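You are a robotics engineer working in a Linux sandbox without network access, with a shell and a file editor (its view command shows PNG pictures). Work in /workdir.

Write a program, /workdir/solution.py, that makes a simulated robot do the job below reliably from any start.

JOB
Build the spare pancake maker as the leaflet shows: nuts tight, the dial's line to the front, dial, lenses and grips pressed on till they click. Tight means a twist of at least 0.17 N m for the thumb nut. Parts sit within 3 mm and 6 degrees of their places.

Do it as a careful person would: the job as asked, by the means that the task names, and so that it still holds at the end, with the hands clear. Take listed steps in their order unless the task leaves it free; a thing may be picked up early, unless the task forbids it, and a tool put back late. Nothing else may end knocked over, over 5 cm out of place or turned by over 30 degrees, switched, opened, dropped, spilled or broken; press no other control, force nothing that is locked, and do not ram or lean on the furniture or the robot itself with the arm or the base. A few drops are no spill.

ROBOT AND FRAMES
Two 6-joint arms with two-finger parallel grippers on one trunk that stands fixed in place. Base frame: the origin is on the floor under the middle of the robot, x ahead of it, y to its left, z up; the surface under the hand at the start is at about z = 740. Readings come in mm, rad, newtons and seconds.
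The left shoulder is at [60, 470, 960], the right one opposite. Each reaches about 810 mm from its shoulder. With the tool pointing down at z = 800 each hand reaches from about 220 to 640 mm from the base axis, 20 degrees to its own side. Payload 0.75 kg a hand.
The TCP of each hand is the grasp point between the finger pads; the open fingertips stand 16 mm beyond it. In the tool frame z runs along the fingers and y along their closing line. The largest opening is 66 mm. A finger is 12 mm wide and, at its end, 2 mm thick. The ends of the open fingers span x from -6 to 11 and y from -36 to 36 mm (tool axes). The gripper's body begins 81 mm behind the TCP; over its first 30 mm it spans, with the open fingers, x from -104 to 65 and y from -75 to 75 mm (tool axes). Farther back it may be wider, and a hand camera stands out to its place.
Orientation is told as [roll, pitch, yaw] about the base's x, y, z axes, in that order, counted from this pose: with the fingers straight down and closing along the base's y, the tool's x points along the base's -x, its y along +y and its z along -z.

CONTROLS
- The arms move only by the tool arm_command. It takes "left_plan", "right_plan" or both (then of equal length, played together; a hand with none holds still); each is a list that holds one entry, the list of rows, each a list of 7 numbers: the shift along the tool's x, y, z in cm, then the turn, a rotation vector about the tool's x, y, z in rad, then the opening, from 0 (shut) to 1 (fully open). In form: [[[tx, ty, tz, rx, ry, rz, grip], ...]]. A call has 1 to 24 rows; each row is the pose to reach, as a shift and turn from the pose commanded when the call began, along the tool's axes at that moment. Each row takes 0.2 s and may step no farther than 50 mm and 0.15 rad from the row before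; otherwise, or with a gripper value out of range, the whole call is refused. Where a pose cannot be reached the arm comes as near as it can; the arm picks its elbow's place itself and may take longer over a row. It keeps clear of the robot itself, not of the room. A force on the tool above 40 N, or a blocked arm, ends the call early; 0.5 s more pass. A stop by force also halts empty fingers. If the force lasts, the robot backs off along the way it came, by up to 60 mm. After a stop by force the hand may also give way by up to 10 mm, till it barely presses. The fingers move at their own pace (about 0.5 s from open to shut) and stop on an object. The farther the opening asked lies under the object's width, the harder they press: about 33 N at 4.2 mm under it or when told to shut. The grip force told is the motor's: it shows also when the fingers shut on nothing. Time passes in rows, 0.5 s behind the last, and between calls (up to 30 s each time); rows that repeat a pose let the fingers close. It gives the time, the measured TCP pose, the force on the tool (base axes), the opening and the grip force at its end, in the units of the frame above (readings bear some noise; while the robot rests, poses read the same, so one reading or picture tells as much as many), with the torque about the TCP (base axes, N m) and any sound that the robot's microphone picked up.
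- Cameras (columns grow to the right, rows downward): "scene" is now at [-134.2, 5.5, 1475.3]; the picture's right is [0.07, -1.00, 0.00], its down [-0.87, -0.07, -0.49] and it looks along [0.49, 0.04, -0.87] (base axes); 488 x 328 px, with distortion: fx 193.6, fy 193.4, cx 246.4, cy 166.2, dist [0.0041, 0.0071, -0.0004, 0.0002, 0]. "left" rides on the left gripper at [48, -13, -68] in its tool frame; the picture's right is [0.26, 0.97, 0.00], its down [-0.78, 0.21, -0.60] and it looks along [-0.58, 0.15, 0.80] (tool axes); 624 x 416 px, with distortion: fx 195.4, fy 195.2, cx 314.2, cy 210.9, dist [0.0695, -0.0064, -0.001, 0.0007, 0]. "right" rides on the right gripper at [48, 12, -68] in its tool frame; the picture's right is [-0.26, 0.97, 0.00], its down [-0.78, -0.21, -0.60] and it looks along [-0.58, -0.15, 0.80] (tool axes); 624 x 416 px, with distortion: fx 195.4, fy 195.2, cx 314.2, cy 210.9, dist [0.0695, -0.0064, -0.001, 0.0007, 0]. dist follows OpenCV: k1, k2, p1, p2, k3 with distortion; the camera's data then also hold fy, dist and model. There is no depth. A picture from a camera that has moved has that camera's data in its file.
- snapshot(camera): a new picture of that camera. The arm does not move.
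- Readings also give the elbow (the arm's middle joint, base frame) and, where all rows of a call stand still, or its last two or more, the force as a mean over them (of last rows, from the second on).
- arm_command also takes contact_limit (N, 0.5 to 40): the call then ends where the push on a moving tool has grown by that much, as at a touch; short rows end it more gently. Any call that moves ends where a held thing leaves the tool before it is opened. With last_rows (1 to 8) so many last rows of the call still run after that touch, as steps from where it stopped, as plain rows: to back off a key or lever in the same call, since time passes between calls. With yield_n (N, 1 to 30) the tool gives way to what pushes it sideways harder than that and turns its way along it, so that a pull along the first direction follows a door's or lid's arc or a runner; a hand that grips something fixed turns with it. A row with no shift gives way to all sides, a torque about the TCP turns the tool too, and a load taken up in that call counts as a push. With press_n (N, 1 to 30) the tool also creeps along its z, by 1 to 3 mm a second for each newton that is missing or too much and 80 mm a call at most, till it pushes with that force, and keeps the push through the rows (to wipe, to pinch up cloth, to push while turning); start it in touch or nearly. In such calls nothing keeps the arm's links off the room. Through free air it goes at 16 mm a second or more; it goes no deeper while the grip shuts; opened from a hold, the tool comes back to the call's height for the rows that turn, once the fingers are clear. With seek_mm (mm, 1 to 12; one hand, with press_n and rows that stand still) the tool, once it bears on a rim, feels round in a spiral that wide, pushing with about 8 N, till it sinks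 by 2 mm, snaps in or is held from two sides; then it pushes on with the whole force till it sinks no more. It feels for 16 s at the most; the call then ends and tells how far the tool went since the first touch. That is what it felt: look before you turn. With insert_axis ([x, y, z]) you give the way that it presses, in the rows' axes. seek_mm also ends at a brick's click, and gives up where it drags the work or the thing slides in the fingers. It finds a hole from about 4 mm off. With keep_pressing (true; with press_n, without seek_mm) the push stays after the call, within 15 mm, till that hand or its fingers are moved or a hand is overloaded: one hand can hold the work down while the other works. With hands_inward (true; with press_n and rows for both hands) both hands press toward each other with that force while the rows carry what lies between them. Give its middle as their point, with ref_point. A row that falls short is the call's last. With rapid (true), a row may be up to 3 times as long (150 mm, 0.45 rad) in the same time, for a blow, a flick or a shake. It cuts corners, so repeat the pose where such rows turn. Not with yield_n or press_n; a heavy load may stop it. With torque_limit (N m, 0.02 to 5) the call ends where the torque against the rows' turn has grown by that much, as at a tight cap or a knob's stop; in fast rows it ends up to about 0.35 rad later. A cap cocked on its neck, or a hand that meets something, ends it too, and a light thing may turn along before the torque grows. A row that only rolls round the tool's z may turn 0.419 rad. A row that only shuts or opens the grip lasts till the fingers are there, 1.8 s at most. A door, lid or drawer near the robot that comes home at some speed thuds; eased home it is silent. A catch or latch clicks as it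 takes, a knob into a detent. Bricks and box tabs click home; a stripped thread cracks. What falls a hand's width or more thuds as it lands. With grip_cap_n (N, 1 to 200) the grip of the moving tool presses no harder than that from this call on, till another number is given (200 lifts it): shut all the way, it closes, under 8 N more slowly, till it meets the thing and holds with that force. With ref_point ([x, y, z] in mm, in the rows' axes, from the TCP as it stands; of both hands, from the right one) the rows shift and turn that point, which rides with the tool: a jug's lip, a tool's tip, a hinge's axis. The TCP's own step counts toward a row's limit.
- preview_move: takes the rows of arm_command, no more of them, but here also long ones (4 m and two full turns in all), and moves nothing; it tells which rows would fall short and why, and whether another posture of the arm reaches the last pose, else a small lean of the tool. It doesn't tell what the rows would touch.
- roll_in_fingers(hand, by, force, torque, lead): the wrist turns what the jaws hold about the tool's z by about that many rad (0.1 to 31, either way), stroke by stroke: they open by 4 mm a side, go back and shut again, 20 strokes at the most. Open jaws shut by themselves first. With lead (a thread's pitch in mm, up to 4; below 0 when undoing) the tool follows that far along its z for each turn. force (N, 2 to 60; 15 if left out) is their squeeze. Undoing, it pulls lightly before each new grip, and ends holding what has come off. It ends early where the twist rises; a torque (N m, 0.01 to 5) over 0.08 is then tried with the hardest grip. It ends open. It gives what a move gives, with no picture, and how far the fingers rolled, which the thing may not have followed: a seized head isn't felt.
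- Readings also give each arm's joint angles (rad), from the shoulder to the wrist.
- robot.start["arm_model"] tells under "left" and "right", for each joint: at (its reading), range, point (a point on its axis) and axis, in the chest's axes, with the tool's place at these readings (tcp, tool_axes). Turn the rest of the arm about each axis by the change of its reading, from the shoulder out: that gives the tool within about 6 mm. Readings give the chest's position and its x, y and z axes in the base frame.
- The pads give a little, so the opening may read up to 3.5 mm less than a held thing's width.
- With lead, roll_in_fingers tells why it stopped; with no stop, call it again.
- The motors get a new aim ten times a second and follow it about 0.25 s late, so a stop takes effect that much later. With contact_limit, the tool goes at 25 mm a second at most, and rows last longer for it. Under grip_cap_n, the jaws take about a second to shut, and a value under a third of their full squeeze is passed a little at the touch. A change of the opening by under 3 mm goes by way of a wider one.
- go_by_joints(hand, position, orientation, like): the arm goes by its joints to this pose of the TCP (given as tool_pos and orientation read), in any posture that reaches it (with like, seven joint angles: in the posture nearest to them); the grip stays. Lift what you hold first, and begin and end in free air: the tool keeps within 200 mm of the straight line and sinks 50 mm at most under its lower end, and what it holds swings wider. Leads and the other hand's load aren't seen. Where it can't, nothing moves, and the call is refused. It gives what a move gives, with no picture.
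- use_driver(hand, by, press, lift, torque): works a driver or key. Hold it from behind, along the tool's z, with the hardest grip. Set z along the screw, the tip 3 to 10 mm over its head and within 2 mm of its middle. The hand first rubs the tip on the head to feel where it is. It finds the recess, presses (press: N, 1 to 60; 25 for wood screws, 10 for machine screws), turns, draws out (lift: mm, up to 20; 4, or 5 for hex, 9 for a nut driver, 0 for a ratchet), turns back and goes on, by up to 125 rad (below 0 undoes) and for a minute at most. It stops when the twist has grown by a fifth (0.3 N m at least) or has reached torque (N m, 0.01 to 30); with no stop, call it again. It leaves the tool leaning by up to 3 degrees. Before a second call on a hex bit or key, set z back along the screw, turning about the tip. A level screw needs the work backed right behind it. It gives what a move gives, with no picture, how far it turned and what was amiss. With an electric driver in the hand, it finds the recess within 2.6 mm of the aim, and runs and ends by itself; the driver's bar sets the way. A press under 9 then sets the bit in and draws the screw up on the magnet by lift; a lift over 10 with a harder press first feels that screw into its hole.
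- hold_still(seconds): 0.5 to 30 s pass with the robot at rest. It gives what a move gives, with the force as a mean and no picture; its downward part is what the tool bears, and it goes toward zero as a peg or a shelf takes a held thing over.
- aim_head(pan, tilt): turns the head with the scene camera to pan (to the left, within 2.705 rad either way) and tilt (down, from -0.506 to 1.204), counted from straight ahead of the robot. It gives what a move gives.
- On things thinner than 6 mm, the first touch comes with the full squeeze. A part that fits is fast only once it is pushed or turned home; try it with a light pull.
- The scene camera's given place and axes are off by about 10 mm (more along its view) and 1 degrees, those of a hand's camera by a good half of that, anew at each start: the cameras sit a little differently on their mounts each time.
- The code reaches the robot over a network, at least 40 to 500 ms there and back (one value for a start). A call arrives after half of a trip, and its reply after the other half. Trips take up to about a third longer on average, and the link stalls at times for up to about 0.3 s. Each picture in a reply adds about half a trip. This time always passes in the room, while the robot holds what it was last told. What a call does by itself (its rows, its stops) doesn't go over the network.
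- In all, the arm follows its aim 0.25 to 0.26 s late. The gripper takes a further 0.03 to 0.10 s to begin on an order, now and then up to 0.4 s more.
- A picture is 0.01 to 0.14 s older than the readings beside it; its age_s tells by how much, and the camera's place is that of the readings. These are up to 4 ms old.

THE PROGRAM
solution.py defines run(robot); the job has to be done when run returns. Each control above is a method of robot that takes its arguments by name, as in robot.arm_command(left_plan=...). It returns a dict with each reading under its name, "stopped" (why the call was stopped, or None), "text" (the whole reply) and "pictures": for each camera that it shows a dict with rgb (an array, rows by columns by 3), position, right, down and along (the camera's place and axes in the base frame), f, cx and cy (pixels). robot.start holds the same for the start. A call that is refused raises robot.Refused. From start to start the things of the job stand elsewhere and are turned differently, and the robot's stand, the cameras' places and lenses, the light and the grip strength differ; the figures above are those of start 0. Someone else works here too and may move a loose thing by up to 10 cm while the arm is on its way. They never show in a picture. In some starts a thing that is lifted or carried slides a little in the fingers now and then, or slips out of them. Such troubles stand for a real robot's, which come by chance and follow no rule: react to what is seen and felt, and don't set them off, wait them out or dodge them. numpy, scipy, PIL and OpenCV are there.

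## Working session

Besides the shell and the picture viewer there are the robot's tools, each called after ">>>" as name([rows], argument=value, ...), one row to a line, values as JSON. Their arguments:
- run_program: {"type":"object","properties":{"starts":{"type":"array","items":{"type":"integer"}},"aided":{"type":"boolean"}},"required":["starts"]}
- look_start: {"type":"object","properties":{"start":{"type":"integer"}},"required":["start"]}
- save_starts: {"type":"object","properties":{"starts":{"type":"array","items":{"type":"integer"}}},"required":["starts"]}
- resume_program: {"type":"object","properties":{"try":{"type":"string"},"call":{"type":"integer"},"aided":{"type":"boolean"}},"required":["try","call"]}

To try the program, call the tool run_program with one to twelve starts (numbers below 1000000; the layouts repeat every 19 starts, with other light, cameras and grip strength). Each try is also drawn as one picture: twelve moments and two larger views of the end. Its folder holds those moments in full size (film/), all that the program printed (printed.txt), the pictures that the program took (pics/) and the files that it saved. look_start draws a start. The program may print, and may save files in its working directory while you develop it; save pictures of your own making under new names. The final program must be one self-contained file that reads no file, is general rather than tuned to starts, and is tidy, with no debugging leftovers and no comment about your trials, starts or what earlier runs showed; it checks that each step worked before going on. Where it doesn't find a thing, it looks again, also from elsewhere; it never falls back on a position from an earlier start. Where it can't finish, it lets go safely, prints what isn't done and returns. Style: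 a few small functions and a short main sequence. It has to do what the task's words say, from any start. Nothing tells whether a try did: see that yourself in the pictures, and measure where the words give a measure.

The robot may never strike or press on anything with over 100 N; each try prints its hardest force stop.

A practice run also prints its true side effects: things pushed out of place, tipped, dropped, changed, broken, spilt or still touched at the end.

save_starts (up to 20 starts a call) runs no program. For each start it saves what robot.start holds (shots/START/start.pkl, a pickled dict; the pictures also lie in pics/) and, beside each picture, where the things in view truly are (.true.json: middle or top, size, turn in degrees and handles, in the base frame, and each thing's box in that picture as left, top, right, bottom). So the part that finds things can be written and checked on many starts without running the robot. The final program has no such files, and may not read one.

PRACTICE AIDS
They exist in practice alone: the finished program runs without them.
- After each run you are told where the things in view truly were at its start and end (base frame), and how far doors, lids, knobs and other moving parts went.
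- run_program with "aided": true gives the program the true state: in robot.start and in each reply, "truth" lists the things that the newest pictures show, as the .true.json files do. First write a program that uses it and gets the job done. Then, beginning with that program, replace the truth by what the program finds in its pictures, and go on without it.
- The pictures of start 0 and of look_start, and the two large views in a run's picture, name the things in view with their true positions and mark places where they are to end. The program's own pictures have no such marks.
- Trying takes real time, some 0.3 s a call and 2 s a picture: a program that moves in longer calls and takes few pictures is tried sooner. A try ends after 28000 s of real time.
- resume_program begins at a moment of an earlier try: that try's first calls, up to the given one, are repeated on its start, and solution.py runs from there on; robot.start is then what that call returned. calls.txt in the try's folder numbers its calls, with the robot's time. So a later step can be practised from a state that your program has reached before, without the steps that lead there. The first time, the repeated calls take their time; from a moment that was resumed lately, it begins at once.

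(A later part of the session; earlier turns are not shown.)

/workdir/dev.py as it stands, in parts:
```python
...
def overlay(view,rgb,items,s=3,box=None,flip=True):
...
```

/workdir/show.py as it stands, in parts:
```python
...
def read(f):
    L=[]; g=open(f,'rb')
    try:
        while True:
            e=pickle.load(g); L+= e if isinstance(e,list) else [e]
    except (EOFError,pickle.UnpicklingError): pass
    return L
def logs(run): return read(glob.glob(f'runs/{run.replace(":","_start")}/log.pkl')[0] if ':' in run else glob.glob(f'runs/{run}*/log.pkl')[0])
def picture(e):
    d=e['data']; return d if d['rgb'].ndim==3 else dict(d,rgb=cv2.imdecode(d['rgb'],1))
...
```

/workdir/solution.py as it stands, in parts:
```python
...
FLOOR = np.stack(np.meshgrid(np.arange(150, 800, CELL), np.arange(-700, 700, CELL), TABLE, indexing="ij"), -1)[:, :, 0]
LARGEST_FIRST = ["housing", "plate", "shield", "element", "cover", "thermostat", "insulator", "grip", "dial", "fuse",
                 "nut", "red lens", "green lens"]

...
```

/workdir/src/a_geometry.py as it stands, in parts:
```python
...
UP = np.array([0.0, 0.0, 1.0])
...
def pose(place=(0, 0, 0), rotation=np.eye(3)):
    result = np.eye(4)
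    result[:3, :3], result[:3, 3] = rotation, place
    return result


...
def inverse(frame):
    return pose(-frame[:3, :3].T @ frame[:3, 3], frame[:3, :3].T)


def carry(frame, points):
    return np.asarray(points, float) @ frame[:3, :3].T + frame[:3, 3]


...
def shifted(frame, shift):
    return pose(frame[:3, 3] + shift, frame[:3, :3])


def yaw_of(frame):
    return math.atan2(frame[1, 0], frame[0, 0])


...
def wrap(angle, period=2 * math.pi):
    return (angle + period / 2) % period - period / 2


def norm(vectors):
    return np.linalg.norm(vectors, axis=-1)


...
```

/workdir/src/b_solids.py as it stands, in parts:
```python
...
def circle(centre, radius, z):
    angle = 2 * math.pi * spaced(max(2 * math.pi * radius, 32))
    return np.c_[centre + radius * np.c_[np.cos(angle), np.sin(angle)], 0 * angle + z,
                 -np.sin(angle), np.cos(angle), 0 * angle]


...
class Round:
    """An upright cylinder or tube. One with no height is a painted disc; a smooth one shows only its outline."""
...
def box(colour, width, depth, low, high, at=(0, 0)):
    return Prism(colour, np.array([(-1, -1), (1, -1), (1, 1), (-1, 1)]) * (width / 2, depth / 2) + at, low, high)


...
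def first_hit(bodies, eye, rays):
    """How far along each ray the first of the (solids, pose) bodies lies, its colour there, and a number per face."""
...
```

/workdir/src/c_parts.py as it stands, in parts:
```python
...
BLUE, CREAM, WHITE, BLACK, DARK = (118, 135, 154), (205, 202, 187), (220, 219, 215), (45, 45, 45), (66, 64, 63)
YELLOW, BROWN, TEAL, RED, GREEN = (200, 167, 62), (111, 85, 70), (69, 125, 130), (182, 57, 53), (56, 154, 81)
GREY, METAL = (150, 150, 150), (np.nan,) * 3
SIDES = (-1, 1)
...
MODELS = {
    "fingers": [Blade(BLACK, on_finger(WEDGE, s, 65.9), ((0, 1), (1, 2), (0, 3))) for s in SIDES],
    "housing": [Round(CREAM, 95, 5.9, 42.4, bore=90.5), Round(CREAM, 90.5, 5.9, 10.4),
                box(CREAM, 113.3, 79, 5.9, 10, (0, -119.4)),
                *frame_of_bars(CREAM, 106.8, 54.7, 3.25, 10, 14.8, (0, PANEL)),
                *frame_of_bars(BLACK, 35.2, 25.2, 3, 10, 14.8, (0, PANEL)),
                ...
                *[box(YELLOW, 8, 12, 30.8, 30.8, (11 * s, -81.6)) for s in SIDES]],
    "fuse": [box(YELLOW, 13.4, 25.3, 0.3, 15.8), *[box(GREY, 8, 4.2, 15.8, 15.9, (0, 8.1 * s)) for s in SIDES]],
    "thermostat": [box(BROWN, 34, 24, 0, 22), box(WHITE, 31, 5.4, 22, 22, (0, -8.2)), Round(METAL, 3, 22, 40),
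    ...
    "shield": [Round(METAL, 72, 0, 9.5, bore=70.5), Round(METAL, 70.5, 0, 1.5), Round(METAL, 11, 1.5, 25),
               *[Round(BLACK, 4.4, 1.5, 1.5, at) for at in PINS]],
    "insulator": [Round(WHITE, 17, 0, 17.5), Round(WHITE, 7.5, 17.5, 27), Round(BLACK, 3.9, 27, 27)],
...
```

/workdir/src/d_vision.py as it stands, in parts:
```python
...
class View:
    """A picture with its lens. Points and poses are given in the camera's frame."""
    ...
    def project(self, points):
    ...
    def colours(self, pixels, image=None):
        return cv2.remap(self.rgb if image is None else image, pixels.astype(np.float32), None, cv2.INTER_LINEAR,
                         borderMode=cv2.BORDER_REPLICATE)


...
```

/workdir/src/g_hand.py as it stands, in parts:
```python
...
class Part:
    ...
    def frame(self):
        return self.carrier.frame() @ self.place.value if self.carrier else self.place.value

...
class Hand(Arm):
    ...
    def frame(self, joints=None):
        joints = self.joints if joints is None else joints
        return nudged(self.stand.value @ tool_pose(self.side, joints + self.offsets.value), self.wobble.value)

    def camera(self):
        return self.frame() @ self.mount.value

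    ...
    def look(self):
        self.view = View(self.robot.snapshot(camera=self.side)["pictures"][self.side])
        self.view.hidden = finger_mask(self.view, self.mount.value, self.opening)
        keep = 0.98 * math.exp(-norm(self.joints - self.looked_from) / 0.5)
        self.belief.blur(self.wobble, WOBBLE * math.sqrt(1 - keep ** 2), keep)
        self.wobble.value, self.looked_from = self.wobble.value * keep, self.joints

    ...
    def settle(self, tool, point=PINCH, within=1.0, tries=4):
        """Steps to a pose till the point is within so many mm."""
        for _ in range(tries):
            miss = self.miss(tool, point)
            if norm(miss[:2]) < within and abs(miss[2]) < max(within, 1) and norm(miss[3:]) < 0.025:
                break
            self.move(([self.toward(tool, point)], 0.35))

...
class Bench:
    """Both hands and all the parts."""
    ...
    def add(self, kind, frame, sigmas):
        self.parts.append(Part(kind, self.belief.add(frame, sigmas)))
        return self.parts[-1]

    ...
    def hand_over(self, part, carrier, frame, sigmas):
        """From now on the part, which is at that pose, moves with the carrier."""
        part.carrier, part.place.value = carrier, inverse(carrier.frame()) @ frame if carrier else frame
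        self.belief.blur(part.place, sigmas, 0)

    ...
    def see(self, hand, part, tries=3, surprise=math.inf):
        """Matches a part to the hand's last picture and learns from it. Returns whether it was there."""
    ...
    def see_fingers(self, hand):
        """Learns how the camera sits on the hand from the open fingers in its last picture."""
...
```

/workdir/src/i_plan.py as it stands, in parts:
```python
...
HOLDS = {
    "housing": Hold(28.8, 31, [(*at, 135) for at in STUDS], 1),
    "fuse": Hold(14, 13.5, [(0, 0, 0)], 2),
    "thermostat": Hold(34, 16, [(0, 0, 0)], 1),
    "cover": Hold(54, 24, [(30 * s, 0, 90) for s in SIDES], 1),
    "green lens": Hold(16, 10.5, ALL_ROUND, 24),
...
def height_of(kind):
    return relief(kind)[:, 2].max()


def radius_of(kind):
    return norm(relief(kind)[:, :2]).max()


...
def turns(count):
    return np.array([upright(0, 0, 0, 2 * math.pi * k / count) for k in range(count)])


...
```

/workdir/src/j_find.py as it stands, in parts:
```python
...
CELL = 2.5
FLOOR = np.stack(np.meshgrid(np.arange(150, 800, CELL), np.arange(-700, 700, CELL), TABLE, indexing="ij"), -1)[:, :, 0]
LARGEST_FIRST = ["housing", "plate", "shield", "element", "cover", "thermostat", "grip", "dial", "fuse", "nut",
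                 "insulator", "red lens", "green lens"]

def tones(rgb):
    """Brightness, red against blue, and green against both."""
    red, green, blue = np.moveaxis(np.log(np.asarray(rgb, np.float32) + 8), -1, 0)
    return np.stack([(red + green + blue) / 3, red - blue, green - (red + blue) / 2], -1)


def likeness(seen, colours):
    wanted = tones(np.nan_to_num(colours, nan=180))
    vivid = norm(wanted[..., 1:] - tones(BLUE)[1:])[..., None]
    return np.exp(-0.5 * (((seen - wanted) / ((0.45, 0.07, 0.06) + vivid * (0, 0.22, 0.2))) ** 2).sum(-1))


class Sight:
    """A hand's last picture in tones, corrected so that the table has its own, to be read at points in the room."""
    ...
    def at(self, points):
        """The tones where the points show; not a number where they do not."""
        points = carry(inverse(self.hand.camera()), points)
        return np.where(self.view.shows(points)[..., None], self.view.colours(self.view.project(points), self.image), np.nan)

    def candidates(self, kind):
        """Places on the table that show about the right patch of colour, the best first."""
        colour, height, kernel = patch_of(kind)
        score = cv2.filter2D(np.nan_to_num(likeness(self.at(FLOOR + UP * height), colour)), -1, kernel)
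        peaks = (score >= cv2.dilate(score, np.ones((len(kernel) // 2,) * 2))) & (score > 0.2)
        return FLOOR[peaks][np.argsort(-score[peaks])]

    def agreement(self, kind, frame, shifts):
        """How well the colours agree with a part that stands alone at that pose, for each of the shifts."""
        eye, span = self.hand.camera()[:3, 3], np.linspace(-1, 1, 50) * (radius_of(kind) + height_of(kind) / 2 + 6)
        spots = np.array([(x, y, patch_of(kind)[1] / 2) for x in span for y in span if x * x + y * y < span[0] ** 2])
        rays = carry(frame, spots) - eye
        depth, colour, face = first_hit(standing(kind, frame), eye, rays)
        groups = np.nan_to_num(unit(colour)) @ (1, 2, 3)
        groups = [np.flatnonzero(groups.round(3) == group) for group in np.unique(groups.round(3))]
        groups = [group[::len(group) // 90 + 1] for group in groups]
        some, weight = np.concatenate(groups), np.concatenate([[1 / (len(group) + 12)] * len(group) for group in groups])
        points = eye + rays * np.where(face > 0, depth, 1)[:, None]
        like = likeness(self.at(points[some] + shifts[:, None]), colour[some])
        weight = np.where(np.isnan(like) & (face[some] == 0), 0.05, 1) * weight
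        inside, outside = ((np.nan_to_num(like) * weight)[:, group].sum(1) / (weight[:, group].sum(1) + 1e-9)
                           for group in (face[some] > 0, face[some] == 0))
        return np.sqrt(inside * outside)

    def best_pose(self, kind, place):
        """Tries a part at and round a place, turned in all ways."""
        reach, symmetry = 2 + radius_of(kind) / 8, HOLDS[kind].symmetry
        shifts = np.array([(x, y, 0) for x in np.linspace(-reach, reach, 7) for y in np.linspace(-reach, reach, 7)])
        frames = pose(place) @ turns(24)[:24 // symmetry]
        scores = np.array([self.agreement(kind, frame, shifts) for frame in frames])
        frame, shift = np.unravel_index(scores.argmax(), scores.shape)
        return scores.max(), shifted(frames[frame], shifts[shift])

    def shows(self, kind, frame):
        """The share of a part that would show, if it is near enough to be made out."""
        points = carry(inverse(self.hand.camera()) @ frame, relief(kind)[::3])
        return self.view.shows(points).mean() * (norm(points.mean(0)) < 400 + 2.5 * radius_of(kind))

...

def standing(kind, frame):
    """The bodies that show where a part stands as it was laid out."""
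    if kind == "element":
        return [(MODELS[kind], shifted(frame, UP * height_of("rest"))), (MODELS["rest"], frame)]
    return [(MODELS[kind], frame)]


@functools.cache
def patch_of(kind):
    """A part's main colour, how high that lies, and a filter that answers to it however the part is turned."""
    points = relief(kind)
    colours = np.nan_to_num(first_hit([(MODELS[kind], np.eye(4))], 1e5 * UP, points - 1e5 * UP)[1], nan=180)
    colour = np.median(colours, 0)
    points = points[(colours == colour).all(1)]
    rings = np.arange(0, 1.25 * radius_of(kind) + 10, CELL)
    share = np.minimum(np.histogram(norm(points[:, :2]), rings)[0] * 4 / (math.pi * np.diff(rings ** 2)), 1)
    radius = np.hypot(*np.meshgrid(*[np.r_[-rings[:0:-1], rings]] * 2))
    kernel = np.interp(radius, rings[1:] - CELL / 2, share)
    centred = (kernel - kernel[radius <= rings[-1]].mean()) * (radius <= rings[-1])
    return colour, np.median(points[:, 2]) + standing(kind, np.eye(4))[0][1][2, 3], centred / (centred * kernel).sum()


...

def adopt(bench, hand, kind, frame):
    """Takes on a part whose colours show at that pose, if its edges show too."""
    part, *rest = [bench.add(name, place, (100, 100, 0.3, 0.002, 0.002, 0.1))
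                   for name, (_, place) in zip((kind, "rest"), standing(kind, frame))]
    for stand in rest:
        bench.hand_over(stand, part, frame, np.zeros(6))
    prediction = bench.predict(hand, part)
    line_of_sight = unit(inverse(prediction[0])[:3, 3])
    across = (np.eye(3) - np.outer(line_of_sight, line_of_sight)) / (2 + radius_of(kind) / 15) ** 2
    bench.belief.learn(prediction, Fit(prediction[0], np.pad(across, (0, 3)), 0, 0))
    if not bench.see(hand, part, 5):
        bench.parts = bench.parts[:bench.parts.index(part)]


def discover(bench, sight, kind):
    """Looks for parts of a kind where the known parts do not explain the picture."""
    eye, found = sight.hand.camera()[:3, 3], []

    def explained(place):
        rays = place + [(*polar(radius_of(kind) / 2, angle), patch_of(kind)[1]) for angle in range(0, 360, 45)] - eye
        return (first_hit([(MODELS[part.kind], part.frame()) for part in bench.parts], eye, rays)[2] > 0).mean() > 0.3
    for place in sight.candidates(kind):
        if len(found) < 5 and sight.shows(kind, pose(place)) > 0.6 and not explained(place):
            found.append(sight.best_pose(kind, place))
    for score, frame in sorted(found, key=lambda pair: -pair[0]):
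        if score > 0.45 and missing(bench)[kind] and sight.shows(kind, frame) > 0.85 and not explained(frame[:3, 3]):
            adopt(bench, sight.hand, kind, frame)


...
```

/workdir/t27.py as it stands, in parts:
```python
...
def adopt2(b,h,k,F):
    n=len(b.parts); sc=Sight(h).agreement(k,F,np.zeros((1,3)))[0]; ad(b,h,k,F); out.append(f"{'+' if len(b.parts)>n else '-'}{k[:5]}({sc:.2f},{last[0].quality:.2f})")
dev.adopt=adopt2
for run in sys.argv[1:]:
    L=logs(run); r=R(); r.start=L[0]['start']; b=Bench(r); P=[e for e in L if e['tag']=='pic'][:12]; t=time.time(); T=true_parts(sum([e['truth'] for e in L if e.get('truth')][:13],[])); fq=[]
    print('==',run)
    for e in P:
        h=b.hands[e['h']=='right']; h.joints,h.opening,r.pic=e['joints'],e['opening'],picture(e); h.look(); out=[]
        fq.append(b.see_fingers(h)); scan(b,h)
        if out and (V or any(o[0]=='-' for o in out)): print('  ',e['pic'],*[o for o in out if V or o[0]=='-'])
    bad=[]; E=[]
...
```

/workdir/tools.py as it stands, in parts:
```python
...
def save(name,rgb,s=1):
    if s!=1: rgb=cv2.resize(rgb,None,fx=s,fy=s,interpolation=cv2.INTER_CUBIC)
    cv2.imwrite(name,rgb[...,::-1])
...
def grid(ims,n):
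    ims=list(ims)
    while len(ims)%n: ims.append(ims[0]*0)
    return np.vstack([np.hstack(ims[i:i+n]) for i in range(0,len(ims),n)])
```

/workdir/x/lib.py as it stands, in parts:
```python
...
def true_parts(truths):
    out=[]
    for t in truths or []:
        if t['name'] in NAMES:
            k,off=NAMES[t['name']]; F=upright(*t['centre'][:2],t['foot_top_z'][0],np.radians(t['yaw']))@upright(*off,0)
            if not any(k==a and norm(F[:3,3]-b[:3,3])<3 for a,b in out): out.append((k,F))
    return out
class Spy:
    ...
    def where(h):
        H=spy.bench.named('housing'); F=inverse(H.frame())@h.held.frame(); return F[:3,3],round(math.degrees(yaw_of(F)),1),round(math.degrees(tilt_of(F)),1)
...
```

```bash
cd /workdir; export OMP_NUM_THREADS=1
cat > t28.py <<'E'
from show import *
class R:
    def snapshot(s,camera): return {'pictures':{camera:s.pic}}
ims=[]
for run in ('017:37','017:24'):
    L=logs(run); r=R(); r.start=L[0]['start']; b=Bench(r); e=[e for e in L if e['tag']=='pic'][0]
    h=b.hands[0]; h.joints,h.opening,r.pic=e['joints'],e['opening'],picture(e); h.look(); b.see_fingers(h); s=Sight(h); print(h.cast)
    t=s.at(FLOOR+UP*10); rgb=(h.view.colours(h.view.project(carry(inverse(h.camera()),FLOOR+UP*10)))*np.isfinite(t[...,:1])).astype(np.uint8)
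    for p in s.candidates('housing')[:4]:
        sc,F=s.best_pose('housing',p); print(p,s.shows('housing',pose(p)),sc,F[:2,3],math.degrees(yaw_of(F)))
        cv2.circle(rgb,(int((p[1]+700)/CELL),int((p[0]-150)/CELL)),2,(255,0,0))
    print([(F[:2,3],math.degrees(yaw_of(F))) for k,F in true_parts(e['truth']) if k=='housing'])
    ims+=[rgb[::-1,::-1],(np.nan_to_num(np.stack([likeness(t,CREAM),likeness(t,DARK),likeness(t,BLUE)],-1))*255).astype(np.uint8)[::-1,::-1]]
save('v/a.png',grid(ims,2))
E
python t28.py
```

```text
[-0.23  0.03 -0.01]
[627.5 697.5 740. ] 0.8985046134266624 0.5973151514858027 [635.15 674.55] 150.0
[507.5   2.5 740. ] 0.9942729875914731 0.5586332516498921 [530.45  10.15] 150.0
[797.5 100.  740. ] 1.0 0.4343322826263703 [820.45 122.95] -59.99999999999999
[567.5 307.5 740. ] 0.9926821508113267 0.5179079966135364 [575.15 284.55] -150.00000000000003
[(array([545.  ,  18.56]), -89.0)]
[-0.1   0.04  0.  ]
[567.5  17.5 740. ] 1.0 0.5817097682060749 [559.85  32.8 ] -75.00000000000003
[630.  697.5 740. ] 0.8848234171174038 0.5817835412607564 [637.65 674.55] 150.0
[797.5 125.  740. ] 1.0 0.4325649257831998 [812.8 140.3] 14.999999999999998
[797.5 -85.  740. ] 1.0 0.5059786154323838 [ 820.45 -107.95] -165.00000000000003
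[(array([592.69,  44.55]), -98.0)]
```

View /workdir/v/a.png

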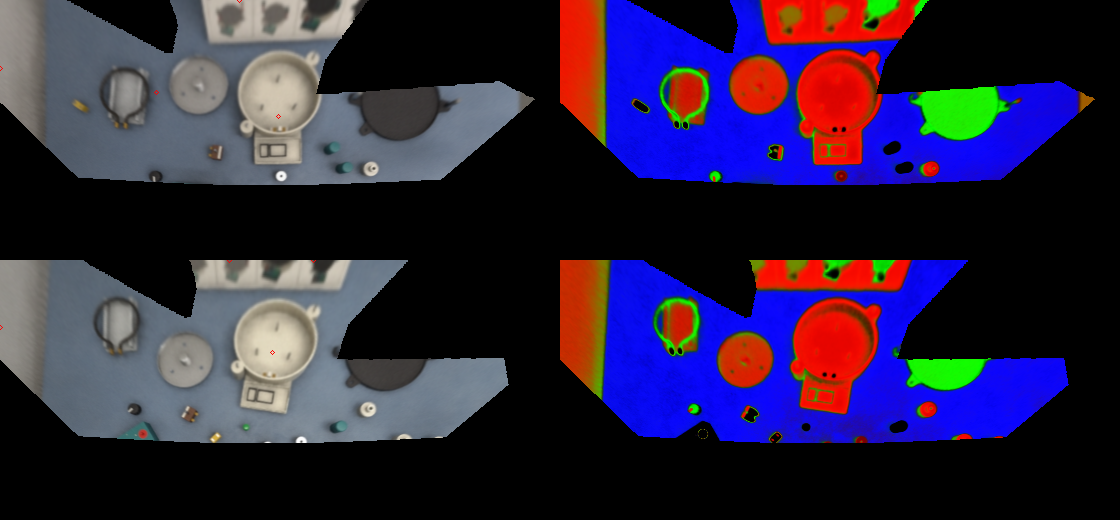

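```bash
cd /workdir; export OMP_NUM_THREADS=1
python - <<'E'
p='src/j_find.py'; s=open(p).read()
a=s.index('    def agreement'); b=s.index('    def best_pose')
s=s[:a]+'''    def agreement(self, kind, frame, shifts=np.zeros((1, 3))):
        """How well the colours agree with a part that stands alone at that pose, for each of the shifts."""
        eye, span = self.hand.camera()[:3, 3], np.linspace(-1, 1, 64) * (radius_of(kind) + height_of(kind) / 2 + 6)
        rays = carry(frame, np.stack(np.meshgrid(span, span, patch_of(kind)[1] / 2), -1).reshape(-1, 3)) - eye
        depth, colour, face = first_hit(standing(kind, frame), eye, rays)
        near = cv2.dilate((face > 0).reshape(64, 64).astype(np.uint8), np.ones((9, 9))).ravel() > 0
        shades = np.nan_to_num(colour).sum(1)
        groups = [np.flatnonzero(near & (shades == shade)) for shade in np.unique(shades)]
        some = np.concatenate([group[::len(group) // 120 + 1] for group in groups])
        points = eye + rays[some] * np.where(face > 0, depth, 1)[some, None]
        like = likeness(self.at(points + shifts[:, None]), colour[some])
        inside, outside = like[:, face[some] > 0], like[:, face[some] == 0]
        return np.sqrt(np.nan_to_num(inside).mean(1) * np.nansum(outside, 1) / (np.isfinite(outside).sum(1) + 3))

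'''+s[b:]
s=s.replace("rings = np.arange(0, 1.25 * radius_of(kind) + 10, CELL)","rings = np.arange(0, 1.1 * np.percentile(norm(points[:, :2]), 80) + 14, CELL)")
s=s.replace('''    def shows(self, kind, frame):''','''    def best_turn(self, part):
        """The turn of a well-placed part about its axis at which its marks and corners agree best with the picture."""
        turned = turns(36)[:36 // HOLDS[part.kind].symmetry]
        base = shifted(part.frame(), -standing(part.kind, np.eye(4))[0][1][:3, 3])
        return max(turned, key=lambda each: self.agreement(part.kind, base @ each)[0])

    def shows(self, kind, frame):''')
s=s.replace('''def adopt(bench, hand, kind, frame):
    """Takes on a part whose colours show at that pose, if its edges show too."""
    part,''','''def orient(bench, sight, part):
    """Checks how a part is turned, which its edges alone do not settle."""
    turned = sight.best_turn(part)
    if abs(wrap(yaw_of(turned), 2 * math.pi / HOLDS[part.kind].symmetry)) > 0.1:
        bench.hand_over(part, None, part.frame() @ turned, (2, 2, 0.3, 0.002, 0.002, 0.1))
        bench.see(sight.hand, part)


def adopt(bench, sight, kind, frame):
    """Takes on a part whose colours show at that pose, if its edges show too."""
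    hand = sight.hand
    part,''')
s=s.replace('''    if not bench.see(hand, part, 5):
        bench.parts =''','''    if bench.see(hand, part, 5):
        orient(bench, sight, part)
    else:
        bench.parts =''').replace("adopt(bench, sight.hand, kind","adopt(bench, sight, kind").replace("score > 0.45","score > 0.4")
open(p,'w').write(s)
p='t27.py'; s=open(p).read()
s=s.replace("Sight(h).agreement(k,F,np.zeros((1,3)))[0]","h.agreement(k,F)[0]").replace("for o in out if V or o[0]=='-'","for o in out if V or o[0]=='-'")
s=s.replace("dev.adopt=adopt2","""dev.adopt=adopt2
o0=orient
def orient2(b,s,p):
    y=yaw_of(p.frame()); o0(b,s,p); d=math.degrees(wrap(yaw_of(p.frame())-y))
    if abs(d)>8: out.append(f'-TURN {p.kind} {d:.0f}')
dev.orient=orient2""")
open(p,'w').write(s)
E
cat > all17.sh <<'E'
export OMP_NUM_THREADS=1
python t27.py 017:22 017:35 017:27 017:30 > v/o1.txt 2>&1 &  python t27.py 017:20 017:24 017:32 017:37 > v/o2.txt 2>&1; wait; cat v/o1.txt v/o2.txt
E
bash all17.sh
```

```text
== 017:22
   1 -plate(0.54,0.26) -plate(0.41,0.19) -TURN shield 75
   2 -plate(0.36,0.15)
   3 -insul(0.51,0.33)
   5 -insul(0.43,0.22) -insul(0.44,0.28) -insul(0.39,0.29) -insul(0.41,0.24)
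   6 -fuse(0.41,0.44) -insul(0.44,0.34)
  missing {'fuse': 1} bad [('shield', array([ -1., -10.,   0.]), 11), ('grip', array([-18., -96.,  -0.]), 5)] err [-4.23 -8.3  -0.01] [ 4.07 21.3   0.35] fq 0.87 14s
== 017:35
   1 -TURN shield 90
   4 -fuse(0.40,0.36)
   5 -insul(0.40,0.17)
   6 -insul(0.44,0.26) -insul(0.41,0.42) -insul(0.41,0.23)
  missing {'fuse': 1} bad [('shield', array([ 11., -14.,   0.]), 51)] err [  6.28 -10.78  -0.01] [4.38 2.08 0.23] fq 0.78 12s
== 017:27
   4 -insul(0.43,0.14)
   5 -insul(0.47,0.28) -insul(0.46,0.29)
   8 -insul(0.51,0.34)
  missing {} bad [] err [ 8.72 -1.93 -0.04] [1.4  0.8  0.42] fq 0.83 13s
== 017:30
   1 -plate(0.40,0.17) -TURN shield 70
   2 -plate(0.34,0.15)
   5 -plate(0.48,0.07) -insul(0.44,0.28)
   6 -plate(0.39,0.15)
  missing {'fuse': 1} bad [('shield', array([-1., -5.,  1.]), 55)] err [-0.97 -4.    0.03] [0.74 0.59 0.36] fq 0.79 14s
== 017:20
   1 -TURN shield 50
   5 -insul(0.45,0.27) -insul(0.43,0.25) -insul(0.42,0.31)
   6 -insul(0.47,0.25) -insul(0.44,0.30)
  missing {} bad [('shield', array([-3., -4.,  0.]), 54)] err [-2.28 -4.34 -0.01] [0.37 0.43 0.42] fq 0.86 14s
== 017:24
   1 -TURN shield 98
   5 -insul(0.46,0.31) -insul(0.42,0.21) -insul(0.43,0.26) -insul(0.42,0.21)
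   6 -plate(0.44,0.11)
  missing {'fuse': 1} bad [('dial', array([ 3., -8., -0.]), -10)] err [-1.8  -5.87  0.09] [3.27 1.96 0.26] fq 0.75 13s
== 017:32
   1 -TURN shield 17
   3 -TURN dial 8 -fuse(0.45,0.36)
   5 -insul(0.46,0.23) -insul(0.44,0.24) -insul(0.43,0.25)
   6 -insul(0.49,0.24) -insul(0.45,0.26)
  missing {'fuse': 1} bad [('shield', array([12., -7.,  0.]), 11)] err [ 8.4  -5.67 -0.01] [2.93 1.19 0.22] fq 0.86 13s
== 017:37
   1 -TURN shield 50
   2 -fuse(0.40,0.26)
   3 -insul(0.48,0.34)
   4 -fuse(0.40,0.30)
   5 -plate(0.54,0.43) -nut(0.41,0.26) -insul(0.49,0.49) -insul(0.45,0.21) -insul(0.42,0.24)
   6 -nut(0.45,0.44) -insul(0.49,0.30)
  missing {'fuse': 1} bad [('shield', array([-3.,  0.,  0.]), 44)] err [-2.65  0.14 -0.  ] [0.23 0.51 0.32] fq 0.86 17s
```

```bash
cd /workdir; export OMP_NUM_THREADS=1
cat > t29.py <<'E'
from show import *
ims=[]
def pair(data,kind,F,half,px=200):
    v=View(data); c=v.project(carry(F,(0,0,height_of(kind)/2))); w=half*195/F[2,3]
    P=np.stack(np.meshgrid(np.linspace(w,-w,px)+c[0],np.linspace(w,-w,px)+c[1]),-1)
    real=cv2.remap(data['rgb'],P.astype(np.float32),None,cv2.INTER_CUBIC)
    col=first_hit([(MODELS[kind],F)],np.zeros(3),v.rays(P.reshape(-1,2)))[1]
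    return np.vstack([real,np.nan_to_num(col,nan=170).reshape(px,px,3).astype(np.uint8)])
if __name__=='__main__':
  for run,kinds in (('016:0',['fuse']),('011:0',[]),('016:2',['shield','fuse']),('016:7',['shield','fuse']),('016:16',['shield','fuse'])):
    if not kinds: continue
    L=logs(run)
    for k in kinds:
        S=sorted([e for e in L if e['tag']=='see' and e['kind']==k and e['q']>0.4],key=lambda e:norm(e['frame'][:3,3]))
        for e in S[:2 if run=='016:0' else 1]:
            d=picture([p for p in L if p['tag']=='pic' and p['pic']==e['pic']][0]); ims.append(pair(d,k,e['frame'],radius_of(k)*1.4)); print(k,norm(e['frame'][:3,3]),e['q'])
  save('v/a.png',grid(ims,7))
E
python t29.py
```

```text
fuse 246.17376124223992 0.7570150662312431
fuse 412.176293150625 0.6051949517398728
shield 268.8491154005516 0.47237272034351785
fuse 322.58461288143576 0.652271697879405
shield 265.71607580906084 0.40282387798953906
fuse 267.1420503977652 0.7800880609587582
shield 263.0692991515864 0.43358477924751254
fuse 118.48043028250083 0.41421672964809786
```

View /workdir/v/a.png

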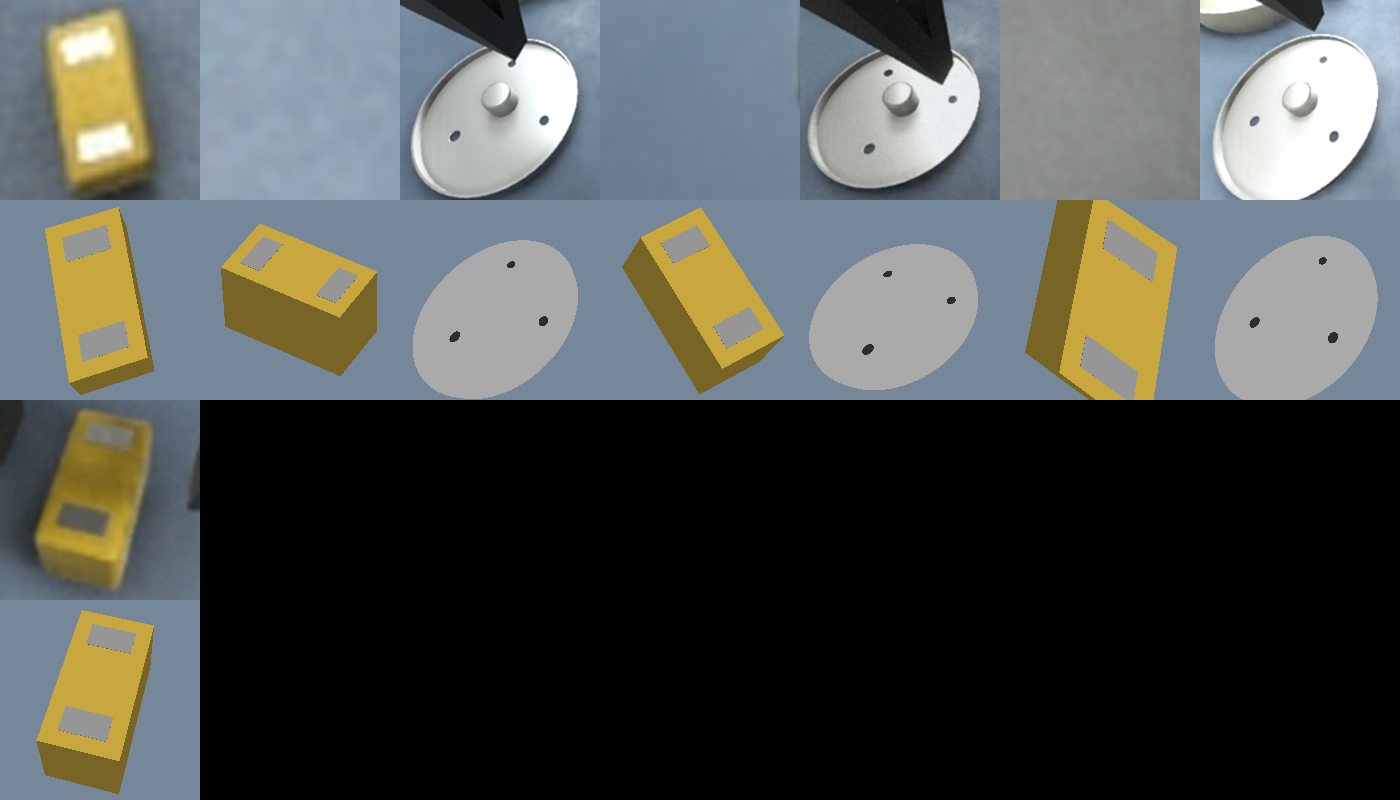

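```bash
cd /workdir; export OMP_NUM_THREADS=1
python - <<'E'
p='src/j_find.py'; s=open(p).read()
a=s.index('    def agreement'); b=s.index('        depth, colour, face = first_hit(standing')
s=s[:a]+'''    def rays(self, kind, frame):
        """The camera's place, and a square of rays from there that covers a part."""
        eye, span = self.hand.camera()[:3, 3], np.linspace(-1, 1, 64) * (radius_of(kind) + height_of(kind) / 2 + 6)
        return eye, np.stack(np.meshgrid(span, span, height_of(kind) / 2), -1).reshape(-1, 3) + frame[:3, 3] - eye

    def agreement(self, kind, frame, shifts=np.zeros((1, 3))):
        """How well the colours agree with a part that stands alone at that pose, for each of the shifts."""
        eye, rays = self.rays(kind, frame)
'''+s[b:]
a=s.index('        turned = turns(36)'); b=s.index('    def shows')
s=s[:a]+'''        eye, rays = self.rays(part.kind, part.frame())
        seen = self.at((eye + rays)[None])[0]
        return max(turns(48)[:48 // HOLDS[part.kind].symmetry], key=lambda turned: np.nansum(
            likeness(seen, first_hit([(MODELS[part.kind], part.frame() @ turned)], eye, rays)[1])))

'''+s[b:]
s=s.replace("symmetry)) > 0.1:","symmetry)) > 0.14:").replace("score > 0.4 ","score > 0.35 ")
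open(p,'w').write(s)
p='src/c_parts.py'; s=open(p).read()
s=s.replace("GREY, METAL = (150, 150, 150)","SHADE, METAL = (75, 86, 98)").replace("box(GREY, 8, 4.2","box(METAL, 8, 4.2").replace("Round(BLACK, 4.4, 1.5, 1.5, at)","Round(SHADE, 4.4, 1.5, 1.5, at)")
open(p,'w').write(s)
E
bash all17.sh | sed 's/-insul([0-9.]*,0\.[0-3][0-9]*)//g; s/-plate([0-9.]*,0\.[0-3][0-9]*)//g' | grep -v '^ *[0-9]* *$'
```

```text
== 017:22
   1   -TURN shield 44
   2  -nut(0.40,0.03)
   4 -fuse(0.36,0.33)
   6 -fuse(0.38,0.40) 
  missing {'fuse': 1} bad [('grip', array([-18., -97.,  -0.]), 3)] err [-4.93 -8.52 -0.02] [ 4.1  21.32  0.35] fq 0.87 14s
== 017:35
   2 -nut(0.39,0.02)
   4 -fuse(0.39,0.42)
   6 -insul(0.44,0.43) 
   9 -insul(0.50,0.44) 
  missing {'fuse': 1} bad [('shield', array([ 11., -14.,   0.]), -12), ('nut', array([-52., -16.,   0.]), 2), ('insulator', array([ 64., -14.,  -0.]), -3)] err [  7.59 -11.39   0.01] [21.1   2.62  0.25] fq 0.78 13s
== 017:27
  missing {} bad [] err [11.92  4.97 -0.03] [5.22 1.88 0.43] fq 0.83 15s
== 017:30
   1  -TURN shield 92
   2  -nut(0.39,0.08)
  missing {} bad [] err [-0.07 -1.46 -0.01] [0.49 0.4  0.36] fq 0.79 14s
== 017:20
   1 -TURN shield 38
   2 -nut(0.39,0.03) -nut(0.39,0.11)
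  missing {} bad [('shield', array([-3., -4.,  0.]), -32)] err [-2.12 -4.61 -0.01] [0.44 0.43 0.42] fq 0.86 14s
== 017:24
   1  -cover(0.32,0.11)
   2  -nut(0.39,0.01) -nut(0.36,0.01)
  missing {} bad [('dial', array([ 2., -1., -0.]), -9)] err [ 2.04  0.15 -0.01] [0.38 0.95 0.25] fq 0.75 15s
== 017:32
   1 -TURN shield 45
   3 -fuse(0.44,0.39)
  missing {} bad [('shield', array([12., -4.,  0.]), -42)] err [10.35 -2.42  0.  ] [2.02 0.79 0.22] fq 0.86 15s
== 017:37
   1  -TURN shield 68
   2 -fuse(0.39,0.36)
   4 -fuse(0.39,0.39)
   6 -fuse(0.35,0.29) 
  missing {'fuse': 1} bad [] err [-4.88 -4.22 -0.  ] [2.63 1.52 0.39] fq 0.86 17s
```

```bash
cd /workdir; export OMP_NUM_THREADS=1
python - <<'E'
s=open('t27.py').read()
s=s.replace("dev.adopt=adopt2","""ims=[]
def adopt3(b,h,k,F):
    cam=h.hand.camera(); adopt2(b,h,k,F)
    if k in os.environ.get('K','').split(','):
        f=last[0]; half=radius_of(k)*2.0*195/f.frame[2,3]; c=h.view.project(carry(f.frame,(0,0,height_of(k)/2))); sc=100/half
        a=overlay(h.view,r.pic['rgb'],[(MODELS[k],f.frame)],sc,(2*half,2*half,*c)); a0=overlay(h.view,r.pic['rgb'],[(MODELS[k],inverse(cam)@F)],sc,(2*half,2*half,*c))
        a=np.vstack([cv2.resize(x,(170,170)) for x in (a0,a)]); cv2.putText(a,run[4:]+out[-1],(0,12),0,0.42,(255,255,0)); ims.append(a)
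dev.adopt=adopt3""")
s+="if ims: save('v/a.png',grid(ims[:24],8))\n"
open('t27.py','w').write(s)
E
K=fuse,shield python t27.py 017:22 017:35 017:37 017:32 >/dev/null
```

```text
(no output)
```

View /workdir/v/a.png

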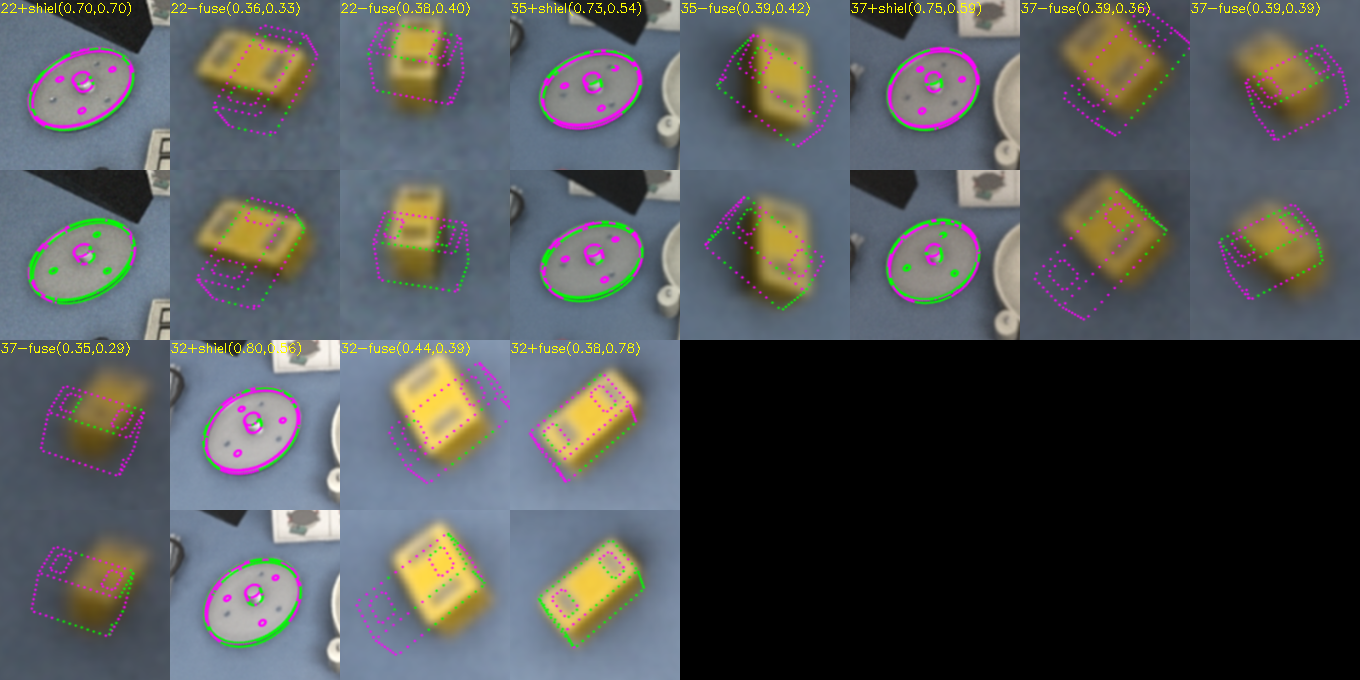

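```bash
cd /workdir; export OMP_NUM_THREADS=1
python - <<'E'
p='src/j_find.py'; s=open(p).read()
a=s.index('    def rays(self'); b=s.index('    def shows')
s=s[:a]+'''    def best_pose(self, kind, frame, slack, count):
        """Draws a part turned in so many ways, and shifts each drawing over the picture by up to slack cells.
        Returns the share of the picture's contrast that the best one explains, and its pose."""
        eye, cell = self.hand.camera()[:3, 3], (radius_of(kind) + height_of(kind) / 2 + 6) / 28
        span = np.arange(-28 - slack, 29 + slack) * cell
        points = np.stack(np.meshgrid(span, span, height_of(kind) / 2, indexing="ij"), -1)[:, :, 0] + frame[:3, 3]
        seen, rays = contrast(self.at(points)), points[slack:slack + 57, slack:slack + 57].reshape(-1, 3) - eye
        blur, results = norm(frame[:3, 3] - eye) / self.view.focal[0] / cell, []
        for turned in frame @ turns(count)[:max(count // HOLDS[kind].symmetry, 1)]:
            bodies = [(MODELS[name], place) for name, place in with_stand(kind, turned)]
            colour = np.nan_to_num(first_hit(bodies, eye, rays)[1], nan=180).reshape(57, 57, 3)
            drawn = contrast(tones(cv2.GaussianBlur(colour, (0, 0), blur)))
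            gains = 2 * cv2.matchTemplate(seen, drawn, cv2.TM_CCORR) - (drawn ** 2).sum()
            x, y = np.unravel_index(gains.argmax(), gains.shape)
            near = cv2.dilate(norm(drawn), np.ones((9, 9))) > 0.5
            share = gains.max() / ((seen[x:x + 57, y:y + 57][near] ** 2).sum() + 1)
            results.append((gains.max(), share, shifted(turned, (cell * (x - slack), cell * (y - slack), 0))))
        return max(results, key=lambda result: result[0])[1:]

'''+s[b:]
a=s.index('def standing'); b=s.index('@functools.cache\ndef patch_of')
s=s[:a]+'''def with_stand(kind, frame):
    """A part at a pose, and the rest that the element lies on."""
    return [(kind, frame)] + [("rest", shifted(frame, -UP * height_of("rest")))] * (kind == "element")


'''+s[b:]
s=s.replace('''def likeness(seen''','''def contrast(seen):
    return np.nan_to_num((seen - tones(BLUE)) / (0.4, 0.15, 0.15)).astype(np.float32)


def likeness(seen''')
s=s.replace("np.median(points[:, 2]) + standing(kind, np.eye(4))[0][1][2, 3]","np.median(points[:, 2])")
s=s.replace('''        score = cv2.filter2D(np.nan_to_num(likeness(self.at(FLOOR + UP * height), colour)), -1, kernel)''','''        places = FLOOR + UP * height_of("rest") * (kind == "element")
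        score = cv2.filter2D(np.nan_to_num(likeness(self.at(places + UP * height), colour)), -1, kernel)''').replace("return FLOOR[peaks][","return places[peaks][")
a=s.index('    turned = sight.best_turn'); b=s.index('        bench.see(sight.hand, part)')
s=s[:a]+'''    frame = sight.best_pose(part.kind, part.frame(), 0, 48)[1]
    if abs(wrap(yaw_of(frame) - yaw_of(part.frame()), 2 * math.pi / HOLDS[part.kind].symmetry)) > 0.14:
        bench.hand_over(part, None, frame, (2, 2, 0.3, 0.002, 0.002, 0.1))
'''+s[b:]
s=s.replace('''    part, *rest = [bench.add(name, place, (100, 100, 0.3, 0.002, 0.002, 0.1))
                   for name, (_, place) in zip((kind, "rest"), standing(kind, frame))]
    for stand in rest:
        bench.hand_over(stand, part, frame, np.zeros(6))
''','''    part, *rest = [bench.add(name, place, (100, 100, 0.3, 0.002, 0.002, 0.1)) for name, place in with_stand(kind, frame)]
    for stand in rest:
        bench.hand_over(stand, part, stand.frame(), np.zeros(6))
''')
s=s.replace("sight.best_pose(kind, place)","sight.best_pose(kind, pose(place), 8, 24)").replace("score > 0.35","score > 0.3")
s=s.replace('''"thermostat", "grip", "dial", "fuse", "nut",
                 "insulator", "red lens"''','''"thermostat", "insulator", "grip", "dial", "fuse",
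                 "nut", "red lens"''')
open(p,'w').write(s)
s=open('t27.py').read(); s=s.replace("h.agreement(k,F)[0]","h.best_pose(k,F,0,1)[0]"); open('t27.py','w').write(s)
E
V=1 bash all17.sh
```

```text
== 017:22
   1 +housi(0.86,0.76) +shiel(0.83,0.70)
   2 -TURN element 178 +eleme(0.48,0.64)
   3 -plate(0.33,0.34) +cover(0.83,0.72) +therm(0.84,0.62) +insul(0.81,0.90) -insul(0.46,0.34) +grip(0.83,0.78) +grip(0.81,0.85) +dial(0.91,0.76) +nut(0.72,0.72) +nut(0.70,0.70) +red l(0.94,0.82) +green(0.93,0.92)
   4 +fuse(0.96,0.77)
   5 +plate(0.91,0.66) -insul(0.57,0.19) -insul(0.51,0.29) -insul(0.49,0.30)
   6 -insul(0.47,0.27) -insul(0.44,0.38)
   9 +insul(0.79,0.91) +insul(0.73,0.87)
  missing {} bad [('element', array([ 1., -6., -0.]), -178), ('grip', array([-13., -94.,  -0.]), 3)] err [-0.78 -5.53 -0.02] [ 3.22 20.83  0.33] fq 0.87 13s
== 017:35
   1 +housi(0.87,0.68) +plate(0.82,0.67) +shiel(0.88,0.60) +insul(0.86,0.82)
   2 +eleme(0.69,0.82) +therm(0.83,0.69) +dial(0.82,0.69) +red l(0.90,0.80)
   3 +cover(0.86,0.72) +insul(0.81,0.86) -insul(0.45,0.09) +grip(0.83,0.80) +grip(0.81,0.78) +fuse(0.95,0.62) +nut(0.64,0.73) -nut(0.47,0.11) -nut(0.46,0.15) -nut(0.42,0.19) +green(0.94,0.85)
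   4 -insul(0.37,0.19) -nut(0.47,0.00) -nut(0.45,0.20) -nut(0.45,0.12)
   5 -insul(0.60,0.18) -insul(0.59,0.19) -insul(0.55,0.19) -insul(0.55,0.22) -insul(0.51,0.28) -nut(0.55,0.24) -nut(0.54,0.33) -nut(0.52,0.17)
   6 -insul(0.55,0.23) -insul(0.50,0.22) -insul(0.47,0.18) -insul(0.46,0.26) -insul(0.43,0.19) -nut(0.57,0.22) -nut(0.56,0.27) -nut(0.48,0.18) -nut(0.47,0.08)
   9 +insul(0.81,0.94) +nut(0.52,0.79)
  missing {} bad [] err [  8.49 -10.02  -0.01] [4.39 1.98 0.24] fq 0.78 13s
== 017:27
   1 +housi(0.85,0.76) +plate(0.86,0.75) +shiel(0.91,0.70) +eleme(0.81,0.87)
   2 +fuse(0.93,0.89)
   3 +cover(0.82,0.86) +therm(0.89,0.68) +insul(0.84,0.94) +grip(0.89,0.88) +dial(0.88,0.83) +nut(0.63,0.74) +nut(0.58,0.75) +red l(0.94,0.83) +green(0.83,0.85)
   4 -insul(0.52,0.01) -insul(0.47,0.15)
   5 -insul(0.57,0.29)
   6 -insul(0.43,0.22)
   8 -insul(0.62,0.32)
   9 +insul(0.90,0.94) +insul(0.84,0.93) +grip(0.62,0.60)
  missing {} bad [] err [ -5.36 -11.01  -0.09] [0.73 0.5  0.41] fq 0.83 14s
== 017:30
   1 +housi(0.84,0.76) +shiel(0.87,0.73) +eleme(0.78,0.87) +cover(0.90,0.82) +therm(0.93,0.75)
   2 +nut(0.63,0.72)
   3 +insul(0.64,0.94) +dial(0.92,0.82) +fuse(0.95,0.70) +nut(0.64,0.73) +red l(0.92,0.83) +green(0.94,0.86)
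   4 -insul(0.37,0.20)
   5 -plate(0.42,0.14) -insul(0.57,0.21) -insul(0.55,0.25) -insul(0.50,0.27)
   6 -plate(0.54,0.07) -plate(0.52,0.13) -insul(0.42,0.26)
   7 +plate(0.89,0.72)
   8 +insul(0.89,0.92)
   9 +insul(0.91,0.94) +grip(0.93,0.92) +grip(0.77,0.85)
  missing {} bad [] err [1.12 0.74 0.  ] [1.23 0.49 0.36] fq 0.79 13s
== 017:20
   1 +housi(0.84,0.82) +plate(0.91,0.74) +shiel(0.93,0.69) +eleme(0.81,0.85) +cover(0.92,0.77)
   3 +therm(0.90,0.70) +dial(0.89,0.83) +fuse(0.92,0.76) +nut(0.73,0.78) +nut(0.63,0.75) +red l(0.92,0.81) +green(0.69,0.85)
   4 -insul(0.56,0.07) -insul(0.52,0.07)
   5 -insul(0.62,0.31) -insul(0.58,0.26) -insul(0.57,0.24) -insul(0.52,0.24) -insul(0.51,0.27)
   6 -insul(0.60,0.25) -insul(0.55,0.23) -insul(0.50,0.31) -insul(0.41,0.21)
   8 +insul(0.93,0.94) +insul(0.93,0.95)
   9 +insul(0.89,0.91) +grip(0.95,0.92) +grip(0.69,0.64)
  missing {} bad [] err [-0.02 -3.88 -0.03] [0.54 0.55 0.42] fq 0.86 13s
== 017:24
   1 +housi(0.86,0.71) +shiel(0.90,0.61) -therm(0.52,0.37)
   2 +eleme(0.76,0.73)
   3 +cover(0.92,0.82) +therm(0.94,0.74) -insul(0.42,0.36) -insul(0.32,0.36) +grip(0.88,0.82) +dial(0.91,0.70) +fuse(0.95,0.59) +nut(0.78,0.68) +nut(0.71,0.69) +red l(0.90,0.70) +green(0.94,0.81)
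   4 -insul(0.38,0.21)
   5 -plate(0.45,0.08) -plate(0.43,0.08) -insul(0.56,0.18) -insul(0.55,0.23) -insul(0.44,0.40)
   6 -plate(0.51,0.04) -insul(0.49,0.26) -insul(0.39,0.20)
   7 +plate(0.93,0.70) +grip(0.61,0.83)
   9 +insul(0.93,0.91) +insul(0.89,0.93) +insul(0.89,0.92)
  missing {} bad [('dial', array([-5., -0.,  0.]), -9)] err [-3.61  0.85  0.03] [0.72 0.99 0.25] fq 0.75 13s
== 017:32
   1 +housi(0.83,0.77) +plate(0.94,0.71) +shiel(0.92,0.63)
   2 +eleme(0.62,0.81)
   3 +cover(0.93,0.80) +therm(0.91,0.72) -insul(0.40,0.32) +dial(0.89,0.69) +fuse(0.97,0.78) +nut(0.75,0.57) +nut(0.69,0.66) +red l(0.81,0.77) +green(0.90,0.82)
   4 -insul(0.56,0.02)
   5 -insul(0.58,0.22) -insul(0.58,0.23) -insul(0.56,0.21) -insul(0.49,0.29) -insul(0.48,0.25)
   6 -insul(0.62,0.23) -insul(0.57,0.30) -insul(0.51,0.22) -insul(0.51,0.23) -insul(0.50,0.22)
   9 +insul(0.86,0.89) +insul(0.84,0.87) +insul(0.68,0.88) +grip(0.77,0.68) +grip(0.40,0.72)
  missing {} bad [] err [ 5.77 -0.74  0.02] [0.81 0.59 0.22] fq 0.86 13s
== 017:37
   1 +housi(0.87,0.71) +shiel(0.92,0.58) +eleme(0.71,0.74) +therm(0.94,0.74)
   2 +fuse(0.94,0.73)
   3 +cover(0.80,0.71) +insul(0.83,0.84) -insul(0.40,0.34) -insul(0.32,0.36) +grip(0.89,0.79) +dial(0.90,0.69) +nut(0.81,0.70) +nut(0.62,0.62) +red l(0.32,0.77) +green(0.78,0.69)
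   4 -insul(0.57,0.00)
   5 +plate(0.53,0.65) -insul(0.64,0.24) -insul(0.57,0.22) -insul(0.49,0.26)
   6 -insul(0.49,0.18)
   7 +grip(0.83,0.77)
   9 +insul(0.88,0.91) +insul(0.85,0.93)
  missing {} bad [] err [-9.22 -7.57 -0.04] [3.84 1.97 0.4 ] fq 0.86 14s
```

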